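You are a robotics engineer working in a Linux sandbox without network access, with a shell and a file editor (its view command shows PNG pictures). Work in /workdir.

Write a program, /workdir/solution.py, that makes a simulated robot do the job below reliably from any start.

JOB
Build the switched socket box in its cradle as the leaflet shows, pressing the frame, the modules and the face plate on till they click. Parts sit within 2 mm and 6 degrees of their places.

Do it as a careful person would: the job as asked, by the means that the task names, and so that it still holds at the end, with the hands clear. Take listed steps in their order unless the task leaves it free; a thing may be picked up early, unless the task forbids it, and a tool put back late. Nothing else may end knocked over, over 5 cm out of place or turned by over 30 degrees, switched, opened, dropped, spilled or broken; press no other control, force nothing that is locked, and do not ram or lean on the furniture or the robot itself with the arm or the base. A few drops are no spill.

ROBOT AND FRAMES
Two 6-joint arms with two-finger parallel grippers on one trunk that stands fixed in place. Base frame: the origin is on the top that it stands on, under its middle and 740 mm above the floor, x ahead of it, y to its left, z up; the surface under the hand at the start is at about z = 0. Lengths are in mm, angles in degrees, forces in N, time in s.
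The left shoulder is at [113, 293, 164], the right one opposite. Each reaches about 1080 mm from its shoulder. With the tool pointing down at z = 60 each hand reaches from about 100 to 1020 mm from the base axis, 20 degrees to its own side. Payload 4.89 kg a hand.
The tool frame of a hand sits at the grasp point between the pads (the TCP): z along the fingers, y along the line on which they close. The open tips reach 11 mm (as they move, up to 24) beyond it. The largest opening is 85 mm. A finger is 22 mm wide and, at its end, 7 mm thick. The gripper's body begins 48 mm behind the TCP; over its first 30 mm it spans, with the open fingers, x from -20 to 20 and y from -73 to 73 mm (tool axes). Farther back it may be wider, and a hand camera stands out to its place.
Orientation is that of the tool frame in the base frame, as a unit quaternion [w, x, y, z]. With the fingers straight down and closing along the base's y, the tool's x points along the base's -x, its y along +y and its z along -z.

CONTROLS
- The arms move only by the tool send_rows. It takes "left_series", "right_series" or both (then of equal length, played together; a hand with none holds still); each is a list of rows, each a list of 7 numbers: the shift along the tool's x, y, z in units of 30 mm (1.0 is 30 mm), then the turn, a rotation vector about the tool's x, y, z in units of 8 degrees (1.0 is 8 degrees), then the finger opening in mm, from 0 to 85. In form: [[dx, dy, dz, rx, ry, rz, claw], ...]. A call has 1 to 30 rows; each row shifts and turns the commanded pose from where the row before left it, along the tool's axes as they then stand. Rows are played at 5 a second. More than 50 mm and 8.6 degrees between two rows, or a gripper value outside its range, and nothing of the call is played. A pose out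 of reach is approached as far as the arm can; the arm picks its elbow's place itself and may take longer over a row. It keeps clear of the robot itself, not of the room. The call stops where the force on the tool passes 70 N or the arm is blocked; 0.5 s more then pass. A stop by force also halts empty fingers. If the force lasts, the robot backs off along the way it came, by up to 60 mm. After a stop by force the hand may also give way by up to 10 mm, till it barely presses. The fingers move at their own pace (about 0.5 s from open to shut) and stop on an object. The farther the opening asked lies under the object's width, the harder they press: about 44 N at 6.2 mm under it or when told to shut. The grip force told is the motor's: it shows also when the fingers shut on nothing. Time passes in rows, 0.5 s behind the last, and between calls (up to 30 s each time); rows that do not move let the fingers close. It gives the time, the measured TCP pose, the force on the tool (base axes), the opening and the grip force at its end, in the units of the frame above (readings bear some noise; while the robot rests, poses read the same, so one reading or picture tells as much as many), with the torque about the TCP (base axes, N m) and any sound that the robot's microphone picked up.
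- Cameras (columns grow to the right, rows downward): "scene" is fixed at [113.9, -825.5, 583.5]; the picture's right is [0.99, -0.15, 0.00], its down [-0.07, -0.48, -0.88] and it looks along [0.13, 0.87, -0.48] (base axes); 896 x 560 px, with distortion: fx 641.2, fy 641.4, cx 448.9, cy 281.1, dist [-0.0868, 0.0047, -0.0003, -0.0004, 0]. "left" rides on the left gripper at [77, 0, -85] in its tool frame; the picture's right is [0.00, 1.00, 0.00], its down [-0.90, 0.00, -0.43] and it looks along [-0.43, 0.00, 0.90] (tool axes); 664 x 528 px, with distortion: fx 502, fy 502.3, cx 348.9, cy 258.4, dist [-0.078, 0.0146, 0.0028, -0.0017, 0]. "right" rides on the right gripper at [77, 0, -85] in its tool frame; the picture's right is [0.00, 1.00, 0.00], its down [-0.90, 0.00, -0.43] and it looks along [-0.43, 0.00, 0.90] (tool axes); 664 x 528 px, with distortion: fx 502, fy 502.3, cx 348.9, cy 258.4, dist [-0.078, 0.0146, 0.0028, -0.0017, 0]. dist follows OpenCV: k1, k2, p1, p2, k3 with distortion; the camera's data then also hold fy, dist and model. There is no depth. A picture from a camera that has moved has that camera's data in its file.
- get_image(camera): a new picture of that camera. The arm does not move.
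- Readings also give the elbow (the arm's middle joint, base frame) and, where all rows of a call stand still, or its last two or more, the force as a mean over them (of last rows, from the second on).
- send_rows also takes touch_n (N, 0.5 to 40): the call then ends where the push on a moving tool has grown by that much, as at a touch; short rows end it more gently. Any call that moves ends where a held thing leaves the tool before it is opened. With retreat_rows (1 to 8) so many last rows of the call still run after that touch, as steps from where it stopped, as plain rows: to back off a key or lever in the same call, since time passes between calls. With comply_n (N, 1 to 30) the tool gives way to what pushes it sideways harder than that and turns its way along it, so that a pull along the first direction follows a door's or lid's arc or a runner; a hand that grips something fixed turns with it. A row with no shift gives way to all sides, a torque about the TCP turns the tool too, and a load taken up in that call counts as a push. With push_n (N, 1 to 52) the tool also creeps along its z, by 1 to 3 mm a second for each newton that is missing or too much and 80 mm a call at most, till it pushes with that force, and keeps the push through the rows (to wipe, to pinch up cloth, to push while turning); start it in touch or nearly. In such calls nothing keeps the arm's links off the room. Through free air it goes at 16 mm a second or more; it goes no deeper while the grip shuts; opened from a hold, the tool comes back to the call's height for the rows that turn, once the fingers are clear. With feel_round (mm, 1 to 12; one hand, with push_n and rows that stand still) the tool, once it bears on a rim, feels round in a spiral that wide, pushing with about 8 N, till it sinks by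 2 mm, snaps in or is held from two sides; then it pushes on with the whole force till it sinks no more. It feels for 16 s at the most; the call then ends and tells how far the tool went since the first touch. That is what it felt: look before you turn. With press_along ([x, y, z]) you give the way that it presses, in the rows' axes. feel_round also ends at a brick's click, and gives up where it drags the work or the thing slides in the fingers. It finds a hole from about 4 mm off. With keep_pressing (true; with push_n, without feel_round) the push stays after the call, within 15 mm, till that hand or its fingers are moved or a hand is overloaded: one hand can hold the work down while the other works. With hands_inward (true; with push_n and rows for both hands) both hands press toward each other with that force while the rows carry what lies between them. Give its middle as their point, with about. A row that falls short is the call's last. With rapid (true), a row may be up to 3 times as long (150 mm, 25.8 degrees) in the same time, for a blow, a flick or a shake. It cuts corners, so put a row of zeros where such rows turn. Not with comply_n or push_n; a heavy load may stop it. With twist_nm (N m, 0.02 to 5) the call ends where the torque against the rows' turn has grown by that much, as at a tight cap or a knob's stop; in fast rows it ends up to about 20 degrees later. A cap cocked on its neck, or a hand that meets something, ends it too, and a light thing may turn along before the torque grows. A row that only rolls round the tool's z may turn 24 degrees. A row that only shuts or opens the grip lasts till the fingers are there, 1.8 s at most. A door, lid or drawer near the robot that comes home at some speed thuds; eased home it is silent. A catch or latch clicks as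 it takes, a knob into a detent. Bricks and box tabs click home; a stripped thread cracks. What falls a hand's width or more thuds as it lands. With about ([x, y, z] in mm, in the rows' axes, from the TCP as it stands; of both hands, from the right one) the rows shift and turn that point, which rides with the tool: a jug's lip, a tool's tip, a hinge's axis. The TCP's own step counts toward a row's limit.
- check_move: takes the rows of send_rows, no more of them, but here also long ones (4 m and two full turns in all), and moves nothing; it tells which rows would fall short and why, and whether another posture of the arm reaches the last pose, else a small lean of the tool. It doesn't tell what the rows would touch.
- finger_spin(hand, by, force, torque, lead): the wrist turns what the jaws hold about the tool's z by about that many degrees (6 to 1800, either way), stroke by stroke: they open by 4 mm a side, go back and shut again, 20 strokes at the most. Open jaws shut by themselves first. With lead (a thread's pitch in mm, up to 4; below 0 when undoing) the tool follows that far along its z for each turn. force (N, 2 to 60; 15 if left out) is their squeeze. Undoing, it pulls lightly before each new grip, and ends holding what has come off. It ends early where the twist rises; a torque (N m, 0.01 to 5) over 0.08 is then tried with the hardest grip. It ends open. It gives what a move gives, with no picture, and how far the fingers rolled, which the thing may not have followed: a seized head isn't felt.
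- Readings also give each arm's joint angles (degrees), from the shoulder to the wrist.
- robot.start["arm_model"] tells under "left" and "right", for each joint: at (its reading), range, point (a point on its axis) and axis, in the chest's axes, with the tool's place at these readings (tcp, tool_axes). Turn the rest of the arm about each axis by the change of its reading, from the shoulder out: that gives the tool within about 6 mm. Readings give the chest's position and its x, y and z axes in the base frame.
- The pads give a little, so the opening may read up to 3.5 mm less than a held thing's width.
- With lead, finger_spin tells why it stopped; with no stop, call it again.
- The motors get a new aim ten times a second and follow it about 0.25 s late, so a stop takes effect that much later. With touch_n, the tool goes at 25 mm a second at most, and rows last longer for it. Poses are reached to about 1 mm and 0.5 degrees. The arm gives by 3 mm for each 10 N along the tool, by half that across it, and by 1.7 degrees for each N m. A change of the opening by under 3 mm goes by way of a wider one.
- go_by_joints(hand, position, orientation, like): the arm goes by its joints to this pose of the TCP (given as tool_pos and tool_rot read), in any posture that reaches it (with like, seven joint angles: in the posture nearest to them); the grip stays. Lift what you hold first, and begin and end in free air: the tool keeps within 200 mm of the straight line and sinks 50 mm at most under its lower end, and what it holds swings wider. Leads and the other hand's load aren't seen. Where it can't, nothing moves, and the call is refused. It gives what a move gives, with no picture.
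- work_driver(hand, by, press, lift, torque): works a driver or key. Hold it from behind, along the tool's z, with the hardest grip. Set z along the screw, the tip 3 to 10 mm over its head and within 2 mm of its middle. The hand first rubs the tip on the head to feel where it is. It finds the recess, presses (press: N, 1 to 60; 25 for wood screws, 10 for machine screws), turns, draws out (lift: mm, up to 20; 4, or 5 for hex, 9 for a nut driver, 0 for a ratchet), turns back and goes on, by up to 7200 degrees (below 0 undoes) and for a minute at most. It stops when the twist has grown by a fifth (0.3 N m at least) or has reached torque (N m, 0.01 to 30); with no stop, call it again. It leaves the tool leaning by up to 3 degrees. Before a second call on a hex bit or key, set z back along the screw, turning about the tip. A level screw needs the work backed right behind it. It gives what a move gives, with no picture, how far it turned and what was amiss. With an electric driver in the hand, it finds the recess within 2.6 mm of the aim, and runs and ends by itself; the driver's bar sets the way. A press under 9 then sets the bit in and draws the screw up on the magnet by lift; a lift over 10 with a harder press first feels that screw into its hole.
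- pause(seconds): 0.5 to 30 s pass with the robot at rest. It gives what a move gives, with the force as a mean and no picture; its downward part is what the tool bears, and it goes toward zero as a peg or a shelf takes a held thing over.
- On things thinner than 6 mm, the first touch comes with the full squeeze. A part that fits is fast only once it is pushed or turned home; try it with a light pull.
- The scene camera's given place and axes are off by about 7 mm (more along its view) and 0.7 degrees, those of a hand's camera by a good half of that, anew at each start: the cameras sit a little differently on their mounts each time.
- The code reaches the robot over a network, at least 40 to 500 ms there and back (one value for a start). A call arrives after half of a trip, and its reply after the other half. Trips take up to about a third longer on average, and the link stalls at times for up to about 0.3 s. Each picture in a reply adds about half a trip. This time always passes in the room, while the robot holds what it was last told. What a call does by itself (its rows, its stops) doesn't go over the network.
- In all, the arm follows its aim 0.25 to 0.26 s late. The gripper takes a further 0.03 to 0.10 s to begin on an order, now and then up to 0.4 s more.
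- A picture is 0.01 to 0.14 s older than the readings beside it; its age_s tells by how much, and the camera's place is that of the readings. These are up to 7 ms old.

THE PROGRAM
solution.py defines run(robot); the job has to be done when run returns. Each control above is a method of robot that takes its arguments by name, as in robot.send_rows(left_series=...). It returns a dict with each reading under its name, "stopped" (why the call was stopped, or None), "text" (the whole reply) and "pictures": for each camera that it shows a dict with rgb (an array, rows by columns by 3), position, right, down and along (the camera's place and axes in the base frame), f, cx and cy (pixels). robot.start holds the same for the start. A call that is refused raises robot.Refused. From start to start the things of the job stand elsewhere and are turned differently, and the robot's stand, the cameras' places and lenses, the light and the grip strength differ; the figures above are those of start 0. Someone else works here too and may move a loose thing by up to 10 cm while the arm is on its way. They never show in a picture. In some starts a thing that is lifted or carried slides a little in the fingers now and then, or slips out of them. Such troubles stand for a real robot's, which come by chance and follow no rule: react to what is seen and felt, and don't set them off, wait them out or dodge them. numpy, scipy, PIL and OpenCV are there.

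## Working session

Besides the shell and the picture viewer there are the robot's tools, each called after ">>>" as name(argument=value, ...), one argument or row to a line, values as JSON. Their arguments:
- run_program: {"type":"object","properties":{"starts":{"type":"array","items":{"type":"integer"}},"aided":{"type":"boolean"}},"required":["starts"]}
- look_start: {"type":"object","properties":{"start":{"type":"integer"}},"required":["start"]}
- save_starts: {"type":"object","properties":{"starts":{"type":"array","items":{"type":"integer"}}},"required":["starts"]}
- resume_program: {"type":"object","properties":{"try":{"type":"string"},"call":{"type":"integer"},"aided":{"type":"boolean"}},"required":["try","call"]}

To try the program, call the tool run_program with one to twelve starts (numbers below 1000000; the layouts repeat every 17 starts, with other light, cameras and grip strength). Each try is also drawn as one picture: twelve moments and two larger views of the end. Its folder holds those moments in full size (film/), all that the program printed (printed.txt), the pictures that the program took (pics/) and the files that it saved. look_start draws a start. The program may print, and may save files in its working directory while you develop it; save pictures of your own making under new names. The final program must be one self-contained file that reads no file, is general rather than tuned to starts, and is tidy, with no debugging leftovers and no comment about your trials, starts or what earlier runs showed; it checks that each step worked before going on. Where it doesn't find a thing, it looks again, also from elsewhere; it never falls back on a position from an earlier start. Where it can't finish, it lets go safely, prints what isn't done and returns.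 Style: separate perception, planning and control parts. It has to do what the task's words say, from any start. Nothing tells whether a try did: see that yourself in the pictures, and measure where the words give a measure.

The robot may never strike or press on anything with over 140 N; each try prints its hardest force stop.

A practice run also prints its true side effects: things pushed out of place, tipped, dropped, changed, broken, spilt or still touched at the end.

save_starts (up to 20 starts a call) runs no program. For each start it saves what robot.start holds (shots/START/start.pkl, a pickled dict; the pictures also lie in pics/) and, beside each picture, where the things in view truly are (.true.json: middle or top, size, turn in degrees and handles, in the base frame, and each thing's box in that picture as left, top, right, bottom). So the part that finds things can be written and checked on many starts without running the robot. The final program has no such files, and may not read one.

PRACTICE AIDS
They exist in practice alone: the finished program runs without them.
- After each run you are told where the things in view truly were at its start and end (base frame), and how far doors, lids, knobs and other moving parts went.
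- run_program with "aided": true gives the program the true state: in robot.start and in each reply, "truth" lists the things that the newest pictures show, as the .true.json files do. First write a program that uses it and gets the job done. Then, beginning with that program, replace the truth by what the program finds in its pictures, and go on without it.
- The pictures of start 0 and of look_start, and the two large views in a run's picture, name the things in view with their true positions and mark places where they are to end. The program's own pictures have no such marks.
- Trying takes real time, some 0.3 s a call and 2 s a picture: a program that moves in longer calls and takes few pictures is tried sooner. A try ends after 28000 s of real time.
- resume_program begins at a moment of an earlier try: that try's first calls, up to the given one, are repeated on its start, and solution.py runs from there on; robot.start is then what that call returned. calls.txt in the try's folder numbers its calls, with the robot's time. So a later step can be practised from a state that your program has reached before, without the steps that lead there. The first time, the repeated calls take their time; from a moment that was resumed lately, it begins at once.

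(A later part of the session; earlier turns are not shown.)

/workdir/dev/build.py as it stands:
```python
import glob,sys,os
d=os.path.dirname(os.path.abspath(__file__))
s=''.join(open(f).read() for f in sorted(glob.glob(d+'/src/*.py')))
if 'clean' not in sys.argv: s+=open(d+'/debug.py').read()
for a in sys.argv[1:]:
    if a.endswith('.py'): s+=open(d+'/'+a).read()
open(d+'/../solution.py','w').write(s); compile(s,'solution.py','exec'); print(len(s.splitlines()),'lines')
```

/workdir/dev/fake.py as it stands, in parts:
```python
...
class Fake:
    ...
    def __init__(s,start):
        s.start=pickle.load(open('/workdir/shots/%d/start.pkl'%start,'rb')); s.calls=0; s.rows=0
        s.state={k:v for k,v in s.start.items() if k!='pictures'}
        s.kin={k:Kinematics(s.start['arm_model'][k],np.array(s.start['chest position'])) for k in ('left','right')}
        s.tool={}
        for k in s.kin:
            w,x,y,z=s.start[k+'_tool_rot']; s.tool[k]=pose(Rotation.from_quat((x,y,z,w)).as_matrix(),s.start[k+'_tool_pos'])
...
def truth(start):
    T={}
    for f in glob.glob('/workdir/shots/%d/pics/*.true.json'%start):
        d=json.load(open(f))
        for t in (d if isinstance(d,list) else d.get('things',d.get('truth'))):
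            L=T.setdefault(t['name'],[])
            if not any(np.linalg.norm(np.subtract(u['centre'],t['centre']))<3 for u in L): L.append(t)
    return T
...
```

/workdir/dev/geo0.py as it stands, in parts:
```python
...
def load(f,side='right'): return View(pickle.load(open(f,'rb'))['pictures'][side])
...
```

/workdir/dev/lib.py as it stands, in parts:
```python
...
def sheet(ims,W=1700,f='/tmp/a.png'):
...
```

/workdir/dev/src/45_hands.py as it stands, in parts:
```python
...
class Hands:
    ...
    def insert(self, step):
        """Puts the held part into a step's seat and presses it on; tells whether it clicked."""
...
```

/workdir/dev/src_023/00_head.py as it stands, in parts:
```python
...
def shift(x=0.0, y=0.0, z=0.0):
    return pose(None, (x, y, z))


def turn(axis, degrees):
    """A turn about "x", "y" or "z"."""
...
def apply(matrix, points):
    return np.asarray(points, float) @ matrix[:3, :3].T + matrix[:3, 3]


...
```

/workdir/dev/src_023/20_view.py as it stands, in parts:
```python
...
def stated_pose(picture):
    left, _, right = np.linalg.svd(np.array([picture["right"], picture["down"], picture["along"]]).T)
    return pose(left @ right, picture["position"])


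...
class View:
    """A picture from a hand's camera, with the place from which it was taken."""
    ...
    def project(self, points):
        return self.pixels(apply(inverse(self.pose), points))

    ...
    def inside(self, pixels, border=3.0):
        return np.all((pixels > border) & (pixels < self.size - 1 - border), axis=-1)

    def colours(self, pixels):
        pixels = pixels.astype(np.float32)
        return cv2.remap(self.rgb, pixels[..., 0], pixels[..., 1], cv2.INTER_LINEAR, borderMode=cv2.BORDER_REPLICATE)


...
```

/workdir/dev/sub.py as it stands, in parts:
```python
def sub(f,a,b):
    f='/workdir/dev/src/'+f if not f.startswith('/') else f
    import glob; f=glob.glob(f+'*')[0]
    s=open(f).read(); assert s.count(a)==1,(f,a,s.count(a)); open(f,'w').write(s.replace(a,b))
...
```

>>> run_program(
  starts=[1003,1004,1005,1006,1007,1008,1009,1010,1011,1012,1013,1014],
)

```text
start 1003: the program ran to its end; ended at 548 s after 400 calls; force stops 0; side effects: none; picture: runs/025_start1003/film.png
truly, at the start (base frame, mm): black cord entry middle [322.0, 173.0, 18.0], turned -129.0 degrees; black cord entry middle [453.0, 137.0, 9.0], turned -30.0 degrees; grey mounting frame middle [355.0, 265.0, 23.0], turned -90.0 degrees; outlet module middle [141.0, 143.0, 14.0], turned -153.0 degrees; red switch module middle [359.0, -88.0, 24.0], turned -8.0 degrees; red switch module middle [187.0, 182.0, 10.0], turned -56.0 degrees; outlet module middle [424.0, -44.0, 23.0], turned 52.0 degrees; face plate middle [313.0, -287.0, 8.0], turned 7.0 degrees; socket leaflet middle [600.0, 70.0, 133.0], turned -86.0 degrees; red connector middle [540.0, 530.0, 7.0], turned -179.0 degrees; red lead middle [387.0, 551.0, 3.0]; red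 lead plug middle [543.0, 570.0, 8.0], turned -178.0 degrees; yellow connector middle [520.0, 605.0, 7.0], turned 172.0 degrees; socket work board middle [330.0, 75.0, 10.0], turned -90.0 degrees; socket back shell middle [285.0, 75.0, 27.0], turned -90.0 degrees; yellow lead plug middle [523.0, 645.0, 8.0], turned 180.0 degrees
truly, at the end (base frame, mm): black cord entry middle [256.0, 48.0, 30.0], turned 90.0 degrees; black cord entry middle [257.0, 104.0, 30.0], turned 90.0 degrees; grey mounting frame middle [285.0, 76.0, 43.0], turned -90.0 degrees; outlet module middle [286.0, 43.0, 42.0], turned 90.0 degrees; red switch module middle [286.0, 87.0, 43.0], turned 90.0 degrees; red switch module middle [286.0, 65.0, 43.0], turned -90.0 degrees; outlet module middle [286.0, 109.0, 42.0], turned 90.0 degrees; face plate middle [285.0, 76.0, 47.0], turned 90.0 degrees; socket back shell middle [285.0, 76.0, 27.0], turned -90.0 degrees; socket work board middle [330.0, 75.0, 10.0], turned -90.0 degrees; blue lead middle [387.0, -400.0, 3.0]
Setback: the outlet has slipped out of the fingers.
Setback: the outlet is not in its place.
Setback: the outlet has slipped out of the fingers.
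Setback: the outlet is not in its place.
The socket box is built.

start 1004: the program ran to its end; ended at 623 s after 375 calls; force stops 0; side effects: none; picture: runs/025_start1004/film.png
truly, at the start (base frame, mm): green terminal block middle [281.0, 332.0, 8.0], turned -19.0 degrees; black cord entry middle [289.0, -41.0, 18.0], turned -141.0 degrees; grey mounting frame middle [305.0, 215.0, 23.0], turned -90.0 degrees; outlet module middle [379.0, 73.0, 23.0], turned 68.0 degrees; red switch module middle [384.0, -294.0, 15.0], turned 93.0 degrees; outlet module middle [368.0, -36.0, 23.0], turned -177.0 degrees; face plate middle [343.0, -173.0, 17.0], turned -68.0 degrees; socket leaflet middle [537.0, -38.0, 133.0], turned -90.0 degrees; blue lead plug middle [493.0, -430.0, 8.0], turned 179.0 degrees; blue connector middle [490.0, -470.0, 7.0], turned 180.0 degrees; green lead plug middle [473.0, -510.0, 8.0], turned 180.0 degrees; red connector middle [490.0, 480.0, 7.0], turned -179.0 degrees; socket work board middle [280.0, 25.0, 10.0], turned -90.0 degrees; green connector middle [470.0, -550.0, 7.0], turned 169.0 degrees; black lead plug middle [533.0, -615.0, 8.0], turned 180.0 degrees; socket back shell middle [235.0, 25.0, 27.0], turned -90.0 degrees
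truly, at the end (base frame, mm): black cord entry middle [207.0, -4.0, 30.0], turned -90.0 degrees; black cord entry middle [207.0, 52.0, 30.0], turned -90.0 degrees; grey mounting frame middle [235.0, 24.0, 43.0], turned -90.0 degrees; outlet module middle [236.0, -9.0, 42.0], turned -90.0 degrees; red switch module middle [235.0, 35.0, 43.0], turned -90.0 degrees; red switch module middle [236.0, 13.0, 43.0], turned 90.0 degrees; outlet module middle [236.0, 58.0, 42.0], turned -90.0 degrees; face plate middle [235.0, 24.0, 47.0], turned -90.0 degrees; socket back shell middle [235.0, 24.0, 27.0], turned -90.0 degrees; socket work board middle [280.0, 25.0, 10.0], turned -90.0 degrees; folded blue t-shirt middle [57.0, -720.0, 31.0], turned -89.0 degrees; socket leaflet middle [537.0, -38.0, 133.0], turned -90.0 degrees
The socket box is built.

start 1005: the program ran to its end; ended at 572 s after 345 calls; force stops 0; side effects: none; picture: runs/025_start1005/film.png
truly, at the start (base frame, mm): green terminal block middle [365.0, 289.0, 8.0], turned 4.0 degrees; black cord entry middle [368.0, -154.0, 18.0], turned -170.0 degrees; black cord entry middle [189.0, 169.0, 9.0], turned -126.0 degrees; grey mounting frame middle [355.0, 165.0, 23.0], turned -90.0 degrees; outlet module middle [141.0, -261.0, 14.0], turned 39.0 degrees; red switch module middle [263.0, -399.0, 15.0], turned -63.0 degrees; red switch module middle [195.0, 37.0, 15.0], turned 8.0 degrees; outlet module middle [410.0, -72.0, 23.0], turned 23.0 degrees; face plate middle [355.0, -287.0, 17.0], turned -90.0 degrees; socket leaflet middle [606.0, 36.0, 133.0], turned -86.0 degrees; red connector middle [540.0, 430.0, 7.0], turned -179.0 degrees; red lead plug middle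 [543.0, 470.0, 8.0], turned -178.0 degrees; red lead middle [387.0, 451.0, 3.0]; blue lead plug middle [543.0, -480.0, 8.0], turned 179.0 degrees; socket work board middle [330.0, -25.0, 10.0], turned -90.0 degrees; yellow connector middle [520.0, 505.0, 7.0], turned 172.0 degrees
truly, at the end (base frame, mm): grey mounting frame middle [286.0, -25.0, 43.0], turned -90.0 degrees; outlet module middle [286.0, -58.0, 42.0], turned 90.0 degrees; red switch module middle [286.0, -36.0, 43.0], turned -90.0 degrees; red switch module middle [286.0, -14.0, 43.0], turned 90.0 degrees; outlet module middle [286.0, 8.0, 42.0], turned 90.0 degrees; face plate middle [286.0, -25.0, 47.0], turned -90.0 degrees; socket back shell middle [286.0, -25.0, 27.0], turned -90.0 degrees; socket work board middle [330.0, -25.0, 10.0], turned -90.0 degrees; folded blue t-shirt middle [107.0, -770.0, 31.0], turned -89.0 degrees
The socket box is built.

start 1006: the program ran to its end; ended at 826 s after 567 calls; force stops 0; side effects: none; picture: runs/025_start1006/film.png
truly, at the start (base frame, mm): green terminal block middle [191.0, -159.0, 8.0], turned 47.0 degrees; black cord entry middle [359.0, -37.0, 18.0], turned -82.0 degrees; black cord entry middle [191.0, 94.0, 9.0], turned -73.0 degrees; grey mounting frame middle [355.0, 115.0, 23.0], turned -90.0 degrees; outlet module middle [207.0, -320.0, 14.0], turned 5.0 degrees; red switch module middle [423.0, -50.0, 24.0], turned 121.0 degrees; red switch module middle [325.0, -169.0, 24.0], turned -163.0 degrees; outlet module middle [432.0, -161.0, 23.0], turned 48.0 degrees; face plate middle [415.0, -262.0, 17.0], turned 92.0 degrees; blue lead plug middle [543.0, -530.0, 8.0], turned 179.0 degrees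; blue connector middle [540.0, -570.0, 7.0], turned 180.0 degrees; green lead plug middle [523.0, -610.0, 8.0], turned 180.0 degrees; blue lead middle [387.0, -550.0, 3.0]; socket leaflet middle [595.0, -42.0, 133.0], turned -89.0 degrees; green connector middle [520.0, -650.0, 7.0], turned 169.0 degrees; socket back shell middle [285.0, -75.0, 27.0], turned -90.0 degrees
truly, at the end (base frame, mm): black cord entry middle [256.0, -102.0, 30.0], turned 90.0 degrees; black cord entry middle [256.0, -46.0, 30.0], turned -90.0 degrees; grey mounting frame middle [285.0, -74.0, 43.0], turned -90.0 degrees; outlet module middle [284.0, -107.0, 42.0], turned -90.0 degrees; red switch module middle [284.0, -63.0, 43.0], turned 90.0 degrees; red switch module middle [284.0, -85.0, 43.0], turned 90.0 degrees; outlet module middle [285.0, -41.0, 42.0], turned 90.0 degrees; face plate middle [285.0, -74.0, 47.0], turned 90.0 degrees; socket back shell middle [285.0, -74.0, 27.0], turned -90.0 degrees; socket work board middle [330.0, -75.0, 10.0], turned -90.0 degrees; folded blue t-shirt middle [107.0, -820.0, 31.0], turned -89.0 degrees; folded blue t-shirt middle [110.0, -816.0, 10.0], turned -91.0 degrees
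Setback: the frame has slipped out of the fingers.
Setback: the frame is not in its place.
Setback: the outlet has slipped out of the fingers.
Setback: the outlet is not in its place.
Setback: the outlet has slipped out of the fingers.
Setback: the outlet is not in its place.
Setback: the outlet no longer lies where it was seen.
Setback: the outlet has slipped out of the fingers.
Setback: the outlet is not in its place.
Setback: the outlet no longer lies where it was seen.
The socket box is built.

start 1007: the program ran to its end; ended at 498 s after 326 calls; force stops 0; side effects: none; picture: runs/025_start1007/film.png
truly, at the start (base frame, mm): green terminal block middle [131.0, -157.0, 8.0], turned -93.0 degrees; black cord entry middle [308.0, 348.0, 9.0], turned 134.0 degrees; black cord entry middle [187.0, -45.0, 9.0], turned -67.0 degrees; grey mounting frame middle [355.0, 215.0, 23.0], turned -90.0 degrees; outlet module middle [119.0, 90.0, 14.0], turned 27.0 degrees; red switch module middle [468.0, 52.0, 10.0], turned -52.0 degrees; red switch module middle [426.0, 9.0, 24.0], turned 178.0 degrees; outlet module middle [360.0, 55.0, 23.0], turned -74.0 degrees; face plate middle [383.0, -136.0, 17.0], turned 45.0 degrees; socket leaflet middle [605.0, 7.0, 133.0], turned -90.0 degrees; blue lead plug middle [543.0, -430.0, 8.0], turned 179.0 degrees; blue connector middle [540.0, -470.0, 7.0], turned 180.0 degrees; green lead plug middle [523.0, -510.0, 8.0], turned 180.0 degrees; blue lead middle [387.0, -450.0, 3.0]; green connector middle [520.0, -550.0, 7.0], turned 169.0 degrees; green lead middle [367.0, -530.0, 3.0]
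truly, at the end (base frame, mm): black cord entry middle [257.0, -2.0, 30.0], turned -90.0 degrees; black cord entry middle [257.0, 54.0, 30.0], turned -90.0 degrees; outlet module middle [286.0, -8.0, 42.0], turned -90.0 degrees; red switch module middle [286.0, 14.0, 43.0], turned 90.0 degrees; red switch module middle [286.0, 36.0, 43.0], turned -90.0 degrees; outlet module middle [286.0, 58.0, 42.0], turned -90.0 degrees; face plate middle [286.0, 25.0, 47.0], turned 90.0 degrees; socket back shell middle [286.0, 25.0, 27.0], turned -90.0 degrees; socket work board middle [330.0, 25.0, 10.0], turned -90.0 degrees
The socket box is built.

start 1008: the program ran to its end; ended at 512 s after 326 calls; force stops 0; side effects: none; picture: runs/025_start1008/film.png
truly, at the start (base frame, mm): green terminal block middle [344.0, 123.0, 17.0], turned 76.0 degrees; black cord entry middle [393.0, 9.0, 18.0], turned -67.0 degrees; black cord entry middle [164.0, 76.0, 9.0], turned 119.0 degrees; grey mounting frame middle [355.0, 265.0, 23.0], turned -90.0 degrees; outlet module middle [206.0, -114.0, 14.0], turned 45.0 degrees; red switch module middle [332.0, -110.0, 24.0], turned -19.0 degrees; red switch module middle [394.0, 149.0, 24.0], turned -173.0 degrees; outlet module middle [145.0, -73.0, 14.0], turned -11.0 degrees; face plate middle [211.0, -297.0, 8.0], turned -123.0 degrees; socket leaflet middle [602.0, 17.0, 133.0], turned -89.0 degrees; blue lead plug middle [543.0, -380.0, 8.0], turned 179.0 degrees; blue connector middle [540.0, -420.0, 7.0], turned 180.0 degrees; red connector middle [540.0, 530.0, 7.0], turned -179.0 degrees; socket work board middle [330.0, 75.0, 10.0], turned -90.0 degrees; blue lead middle [387.0, -400.0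, 3.0]; green lead plug middle [523.0, -460.0, 8.0], turned 180.0 degrees
truly, at the end (base frame, mm): black cord entry middle [257.0, 47.0, 30.0], turned -91.0 degrees; black cord entry middle [257.0, 103.0, 30.0], turned 89.0 degrees; grey mounting frame middle [285.0, 75.0, 43.0], turned -90.0 degrees; outlet module middle [285.0, 108.0, 42.0], turned 90.0 degrees; red switch module middle [285.0, 64.0, 43.0], turned -90.0 degrees; red switch module middle [285.0, 86.0, 43.0], turned -90.0 degrees; outlet module middle [285.0, 42.0, 42.0], turned -90.0 degrees; face plate middle [285.0, 75.0, 47.0], turned -91.0 degrees; socket back shell middle [285.0, 75.0, 27.0], turned -90.0 degrees; socket work board middle [330.0, 75.0, 10.0], turned -90.0 degrees; socket leaflet middle [602.0, 17.0, 133.0], turned -89.0 degrees
The socket box is built.

start 1009: the program ran to its end; ended at 849 s after 488 calls; force stops 0; side effects: none; picture: runs/025_start1009/film.png
truly, at the start (base frame, mm): green terminal block middle [412.0, 64.0, 17.0], turned -35.0 degrees; black cord entry middle [389.0, -225.0, 18.0], turned 46.0 degrees; black cord entry middle [337.0, -205.0, 18.0], turned 179.0 degrees; grey mounting frame middle [355.0, 65.0, 23.0], turned -90.0 degrees; outlet module middle [278.0, 22.0, 23.0], turned 17.0 degrees; red switch module middle [466.0, -234.0, 10.0], turned 159.0 degrees; face plate middle [380.0, -419.0, 15.0], turned 73.0 degrees; socket leaflet middle [593.0, -59.0, 133.0], turned -92.0 degrees; green lead middle [367.0, -680.0, 3.0]; black lead middle [427.0, -785.0, 3.0]; blue lead middle [387.0, -600.0, 3.0]; green connector middle [520.0, -700.0, 7.0], turned 169.0 degrees; green lead plug middle [523.0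, -660.0, 8.0], turned 180.0 degrees; folded blue t-shirt middle [107.0, -870.0, 31.0], turned -89.0 degrees; blue connector middle [540.0, -620.0, 7.0], turned 180.0 degrees; black lead plug middle [584.0, -765.0, 8.0], turned 180.0 degrees
truly, at the end (base frame, mm): black cord entry middle [257.0, -153.0, 30.0], turned -90.0 degrees; black cord entry middle [257.0, -97.0, 30.0], turned -90.0 degrees; grey mounting frame middle [286.0, -125.0, 43.0], turned -90.0 degrees; outlet module middle [286.0, -92.0, 42.0], turned 90.0 degrees; red switch module middle [286.0, -136.0, 43.0], turned 90.0 degrees; red switch module middle [286.0, -114.0, 43.0], turned -90.0 degrees; outlet module middle [286.0, -158.0, 42.0], turned -90.0 degrees; face plate middle [286.0, -125.0, 47.0], turned -90.0 degrees; socket back shell middle [286.0, -125.0, 27.0], turned -90.0 degrees; folded blue t-shirt middle [107.0, -870.0, 31.0], turned -89.0 degrees; socket work board middle [330.0, -125.0, 10.0], turned -90.0 degrees; folded blue t-shirt middle [110.0, -866.0, 10.0], turned -91.0 degrees
The socket box is built.

start 1010: the program ran to its end; ended at 496 s after 318 calls; force stops 0; side effects: none; picture: runs/025_start1010/film.png
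truly, at the start (base frame, mm): green terminal block middle [207.0, 17.0, 8.0], turned -79.0 degrees; black cord entry middle [126.0, 213.0, 9.0], turned 101.0 degrees; black cord entry middle [152.0, 172.0, 9.0], turned -133.0 degrees; grey mounting frame middle [355.0, 265.0, 23.0], turned -90.0 degrees; outlet module middle [425.0, -134.0, 23.0], turned -179.0 degrees; red switch module middle [304.0, -201.0, 24.0], turned 166.0 degrees; red switch module middle [431.0, -25.0, 24.0], turned 179.0 degrees; outlet module middle [132.0, -103.0, 14.0], turned 139.0 degrees; face plate middle [410.0, 66.0, 17.0], turned -34.0 degrees; blue lead plug middle [543.0, -380.0, 8.0], turned 179.0 degrees; blue connector middle [540.0, -420.0, 7.0], turned 180.0 degrees; green lead plug middle [523.0, -460.0, 8.0], turned 180.0 degrees; green connector middle [520.0, -500.0, 7.0], turned 169.0 degrees; socket leaflet middle [609.0, 86.0, 133.0], turned -92.0 degrees; blue lead middle [387.0, -400.0, 3.0]; black lead plug middle [583.0, -565.0, 8.0], turned 180.0 degrees
truly, at the end (base frame, mm): outlet module middle [286.0, 108.0, 42.0], turned -90.0 degrees; red switch module middle [286.0, 86.0, 43.0], turned -90.0 degrees; red switch module middle [285.0, 64.0, 43.0], turned 90.0 degrees; outlet module middle [285.0, 42.0, 42.0], turned 89.0 degrees; face plate middle [285.0, 75.0, 47.0], turned -90.0 degrees; socket back shell middle [285.0, 75.0, 27.0], turned -90.0 degrees; socket work board middle [330.0, 75.0, 10.0], turned -90.0 degrees
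The socket box is built.

start 1011: the program ran to its end; ended at 420 s after 301 calls; force stops 0; side effects: none; picture: runs/025_start1011/film.png
truly, at the start (base frame, mm): green terminal block middle [449.0, 60.0, 8.0], turned -92.0 degrees; black cord entry middle [196.0, 171.0, 9.0], turned 12.0 degrees; black cord entry middle [226.0, -56.0, 18.0], turned 25.0 degrees; grey mounting frame middle [355.0, 165.0, 23.0], turned -90.0 degrees; outlet module middle [465.0, -6.0, 14.0], turned -97.0 degrees; red switch module middle [393.0, 26.0, 24.0], turned 134.0 degrees; red switch module middle [348.0, -343.0, 15.0], turned -135.0 degrees; outlet module middle [422.0, -240.0, 23.0], turned -150.0 degrees; face plate middle [420.0, -139.0, 17.0], turned -16.0 degrees; socket leaflet middle [618.0, -4.0, 133.0], turned -90.0 degrees; blue lead plug middle [543.0, -480.0, 8.0], turned 179.0 degrees; blue connector middle [540.0, -520.0, 7.0], turned 180.0 degrees; green lead plug middle [523.0, -560.0, 8.0], turned 180.0 degrees; green connector middle [520.0, -600.0, 7.0], turned 169.0 degrees; black lead plug middle [583.0, -665.0, 8.0], turned 180.0 degrees; socket work board middle [330.0, -25.0, 10.0], turned -90.0 degrees
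truly, at the end (base frame, mm): green terminal block middle [287.0, -24.0, 20.0], turned -90.0 degrees; black cord entry middle [257.0, -53.0, 30.0], turned -91.0 degrees; black cord entry middle [257.0, 4.0, 30.0], turned -90.0 degrees; grey mounting frame middle [286.0, -24.0, 43.0], turned -90.0 degrees; outlet module middle [286.0, 9.0, 42.0], turned -90.0 degrees; red switch module middle [286.0, -13.0, 43.0], turned -90.0 degrees; red switch module middle [286.0, -36.0, 43.0], turned 90.0 degrees; outlet module middle [286.0, -58.0, 42.0], turned 90.0 degrees; face plate middle [286.0, -24.0, 47.0], turned 90.0 degrees; socket back shell middle [286.0, -24.0, 27.0], turned -90.0 degrees; socket work board middle [330.0, -25.0, 10.0], turned -90.0 degrees
Setback: the cord entry has slipped out of the fingers.
Setback: the outlet no longer lies where it was seen.
The socket box is built.

start 1012: the program ran to its end; ended at 595 s after 406 calls; force stops 0; side effects: none; picture: runs/025_start1012/film.png
truly, at the start (base frame, mm): green terminal block middle [202.0, -134.0, 8.0], turned 159.0 degrees; black cord entry middle [407.0, 49.0, 18.0], turned 15.0 degrees; black cord entry middle [332.0, 287.0, 9.0], turned 133.0 degrees; grey mounting frame middle [355.0, 165.0, 23.0], turned -90.0 degrees; outlet module middle [192.0, 185.0, 10.0], turned 136.0 degrees; red switch module middle [345.0, -341.0, 15.0], turned -175.0 degrees; red switch module middle [240.0, -338.0, 15.0], turned -31.0 degrees; face plate middle [400.0, -241.0, 17.0], turned -152.0 degrees; socket leaflet middle [605.0, 37.0, 133.0], turned -88.0 degrees; blue lead plug middle [543.0, -480.0, 8.0], turned 179.0 degrees; blue connector middle [540.0,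 -520.0, 7.0], turned 180.0 degrees; blue lead middle [387.0, -500.0, 3.0]; green lead plug middle [523.0, -560.0, 8.0], turned 180.0 degrees; green connector middle [520.0, -600.0, 7.0], turned 169.0 degrees; green lead middle [367.0, -580.0, 3.0]; black lead plug middle [583.0, -665.0, 8.0], turned 180.0 degrees
truly, at the end (base frame, mm): black cord entry middle [256.0, 3.0, 30.0], turned 90.0 degrees; black cord entry middle [257.0, -53.0, 30.0], turned -90.0 degrees; grey mounting frame middle [285.0, -25.0, 43.0], turned -90.0 degrees; outlet module middle [286.0, -58.0, 42.0], turned -90.0 degrees; red switch module middle [285.0, -14.0, 43.0], turned -90.0 degrees; red switch module middle [286.0, -36.0, 43.0], turned -90.0 degrees; outlet module middle [285.0, 8.0, 42.0], turned -90.0 degrees; face plate middle [285.0, -25.0, 47.0], turned -90.0 degrees; socket back shell middle [285.0, -25.0, 27.0], turned -90.0 degrees; socket work board middle [330.0, -25.0, 10.0], turned -90.0 degrees; folded blue t-shirt middle [107.0, -770.0, 31.0], turned -89.0 degrees
Setback: the outlet no longer lies where it was seen.
The socket box is built.

start 1013: the program ran to its end; ended at 735 s after 518 calls; force stops 0; side effects: none; picture: runs/025_start1013/film.png
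truly, at the start (base frame, mm): green terminal block middle [354.0, 94.0, 7.0], turned -110.0 degrees; black cord entry middle [21.0, -112.0, 9.0], turned 152.0 degrees; black cord entry middle [122.0, 305.0, 9.0], turned -123.0 degrees; grey mounting frame middle [255.0, 165.0, 23.0], turned -90.0 degrees; outlet module middle [0.0, -220.0, 14.0], turned 94.0 degrees; red switch module middle [131.0, 94.0, 24.0], turned -161.0 degrees; red switch module middle [296.0, 19.0, 24.0], turned 170.0 degrees; face plate middle [299.0, -243.0, 17.0], turned 28.0 degrees; socket leaflet middle [511.0, -18.0, 133.0], turned -91.0 degrees; red connector middle [440.0, 430.0, 7.0], turned -179.0 degrees; red lead plug middle [443.0, 470.0, 8.0], turned -178.0 degrees; yellow connector middle [420.0, 505.0, 7.0], turned 172.0 degrees; blue lead plug middle [443.0, -480.0, 8.0], turned 179.0 degrees; red lead middle [287.0, 451.0, 3.0]; yellow lead plug middle [423.0, 545.0, 8.0], turned 180.0 degrees; blue connector middle [440.0, -520.0, 7.0], turned 180.0 degrees
truly, at the end (base frame, mm): black cord entry middle [157.0, 4.0, 30.0], turned 90.0 degrees; black cord entry middle [156.0, -52.0, 30.0], turned 89.0 degrees; grey mounting frame middle [186.0, -25.0, 43.0], turned -90.0 degrees; outlet module middle [186.0, -58.0, 42.0], turned 90.0 degrees; red switch module middle [186.0, -36.0, 43.0], turned 90.0 degrees; red switch module middle [186.0, -14.0, 43.0], turned 90.0 degrees; outlet module middle [186.0, 8.0, 42.0], turned -90.0 degrees; face plate middle [186.0, -25.0, 47.0], turned 90.0 degrees; socket back shell middle [186.0, -25.0, 27.0], turned -90.0 degrees; socket work board middle [230.0, -25.0, 10.0], turned -90.0 degrees; folded blue t-shirt middle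 [7.0, -770.0, 31.0], turned -89.0 degrees; socket leaflet middle [511.0, -18.0, 133.0], turned -91.0 degrees
Setback: the terminal block no longer lies where it was seen.
Setback: the terminal block no longer lies where it was seen.
Setback: the cord entry has come out of its place.
The socket box is built.

start 1014: the program ran to its end; ended at 565 s after 379 calls; force stops 0; side effects: none; picture: runs/025_start1014/film.png
truly, at the start (base frame, mm): green terminal block middle [394.0, 13.0, 13.0], turned -130.0 degrees; black cord entry middle [143.0, 53.0, 9.0], turned -144.0 degrees; black cord entry middle [320.0, 20.0, 18.0], turned 109.0 degrees; grey mounting frame middle [305.0, 215.0, 23.0], turned -90.0 degrees; outlet module middle [139.0, -86.0, 10.0], turned -14.0 degrees; red switch module middle [373.0, 79.0, 24.0], turned -103.0 degrees; red switch module middle [270.0, -275.0, 15.0], turned 91.0 degrees; outlet module middle [300.0, 91.0, 23.0], turned -14.0 degrees; face plate middle [337.0, -131.0, 17.0], turned 78.0 degrees; socket leaflet middle [552.0, -41.0, 133.0], turned -86.0 degrees; blue connector middle [490.0, -470.0, 7.0], turned 180.0 degrees; blue lead plug middle [493.0, -430.0, 8.0], turned 179.0 degrees; green lead plug middle [473.0, -510.0, 8.0], turned 180.0 degrees; green connector middle [470.0, -550.0, 7.0], turned 169.0 degrees; black lead plug middle [533.0, -615.0, 8.0], turned 180.0 degrees; blue lead middle [337.0, -450.0, 3.0]
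truly, at the end (base frame, mm): black cord entry middle [206.0, -3.0, 30.0], turned -90.0 degrees; black cord entry middle [207.0, 53.0, 30.0], turned 90.0 degrees; grey mounting frame middle [235.0, 25.0, 43.0], turned -90.0 degrees; outlet module middle [236.0, -8.0, 42.0], turned -90.0 degrees; red switch module middle [236.0, 36.0, 43.0], turned -90.0 degrees; red switch module middle [236.0, 14.0, 43.0], turned -90.0 degrees; outlet module middle [235.0, 58.0, 42.0], turned 90.0 degrees; face plate middle [235.0, 25.0, 47.0], turned 90.0 degrees; socket back shell middle [235.0, 25.0, 27.0], turned -90.0 degrees; socket work board middle [280.0, 25.0, 10.0], turned -90.0 degrees; socket leaflet middle [552.0, -41.0, 133.0], turned -86.0 degrees
Setback: the outlet has slipped out of the fingers.
Setback: the outlet is not in its place.
Setback: the face plate no longer lies where it was seen.
The socket box is built.
```

View /workdir/runs/025_start1006/film.png

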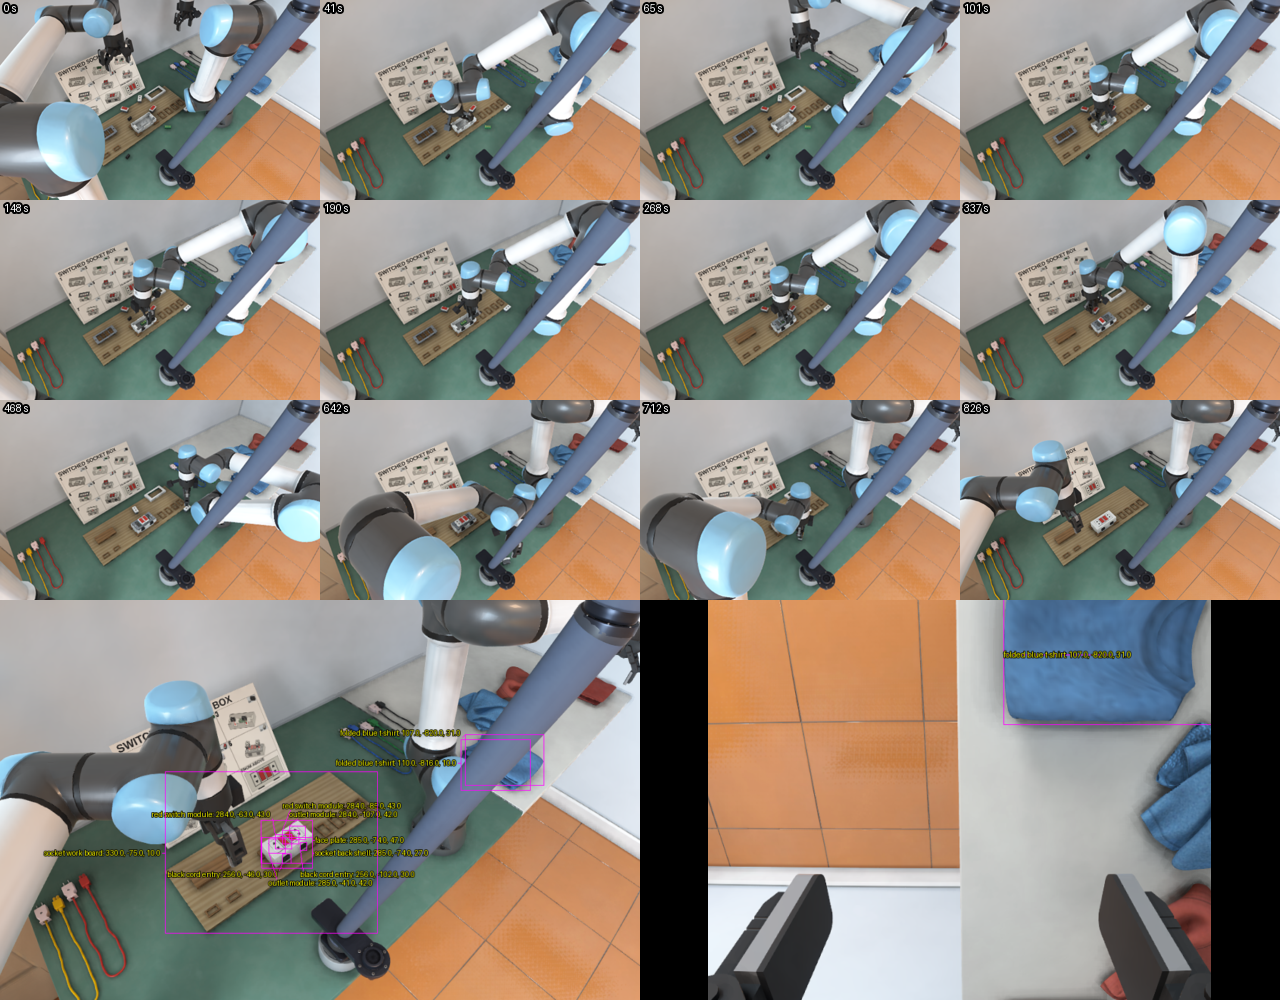

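```bash
cd /workdir; cp solution.py dev/solution_025.py; ls runs/025_start1006 runs/025_start1006/film; cat runs/025_start1006/printed.txt | head -20; ls dev/*.png start0 | head -20
```

```text
runs/025_start1006:
calls.txt
film
film.png
pics
printed.txt
solution.py

runs/025_start1006/film:
00_0s.png
01_41s.png
02_65s.png
03_101s.png
04_148s.png
05_190s.png
06_268s.png
07_337s.png
08_468s.png
09_642s.png
10_712s.png
11_826s.png
Setback: the frame has slipped out of the fingers.
Setback: the frame is not in its place.
Setback: the outlet has slipped out of the fingers.
Setback: the outlet is not in its place.
Setback: the outlet has slipped out of the fingers.
Setback: the outlet is not in its place.
Setback: the outlet no longer lies where it was seen.
Setback: the outlet has slipped out of the fingers.
Setback: the outlet is not in its place.
Setback: the outlet no longer lies where it was seen.
The socket box is built.
start0:
picsls: cannot access 'dev/*.png': No such file or directory
```

```bash
cd /workdir/dev; cat > /tmp/c3.py <<'E'
import sys; sys.path.insert(0,'/workdir/dev')
from fake import *
ims=[]
for s in range(17):
    st=pickle.load(open('/workdir/shots/%d/start.pkl'%s,'rb')); T=truth(s)
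    if 'socket leaflet' not in T: continue
    t=T['socket leaflet'][0]; M=shift(*t['centre'])@turn('z',t['yaw']+90)@turn('y',30)
    best=None
    for k,p in st['pictures'].items():
        v=View(p,stated_pose(p),np.eye(4),85)
        Y,Z=np.meshgrid(np.linspace(215,-215,400),np.linspace(150,-150,280)); P=apply(M,np.dstack([0*Y,Y,Z])); px=v.project(P)
        sc=v.inside(px).mean()*(0.45 if k=='scene' else 1)
        if best is None or sc>best[0]: best=(sc,v.colours(px).clip(0,255).astype(np.uint8))
    im=best[1].copy(); cv2.putText(im,str(s),(5,20),0,.7,(255,0,255),2); ims.append(im)
sheet(ims,W=1600)
E
python3 /tmp/c3.py
```

```text
(no output)
```

View /tmp/a.png

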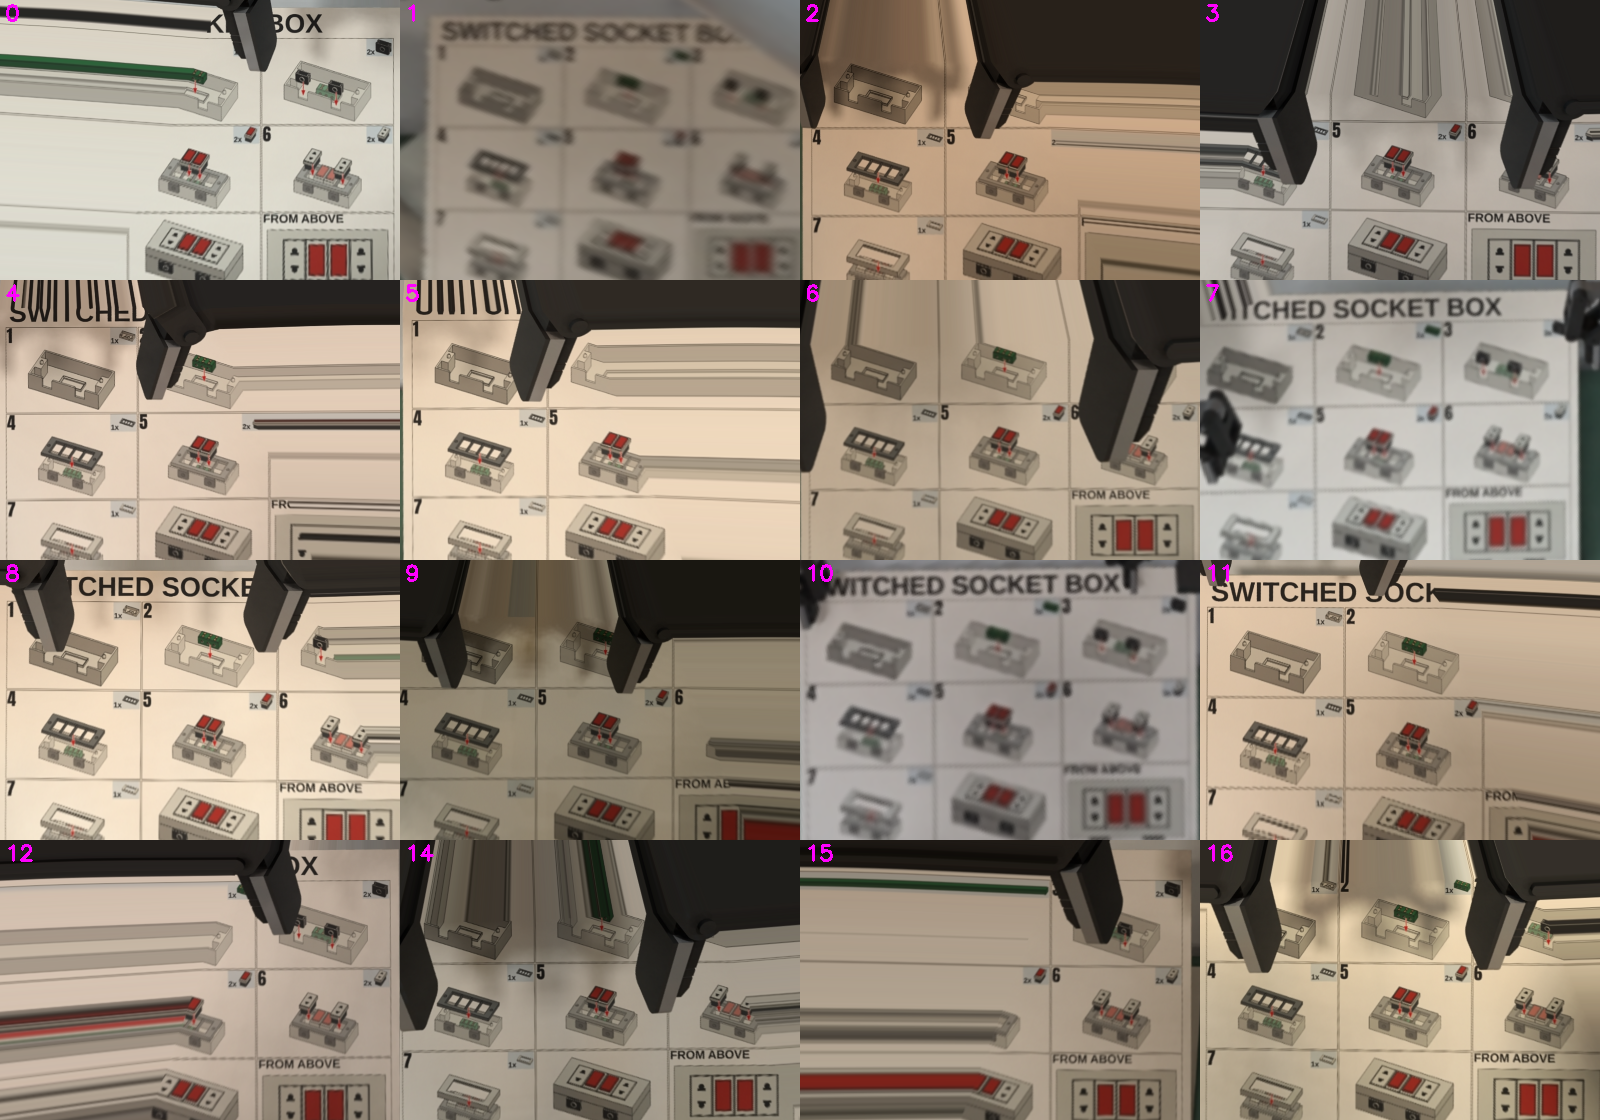

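```bash
cd /workdir/dev; python3 build.py
```

```text
2329 lines
```

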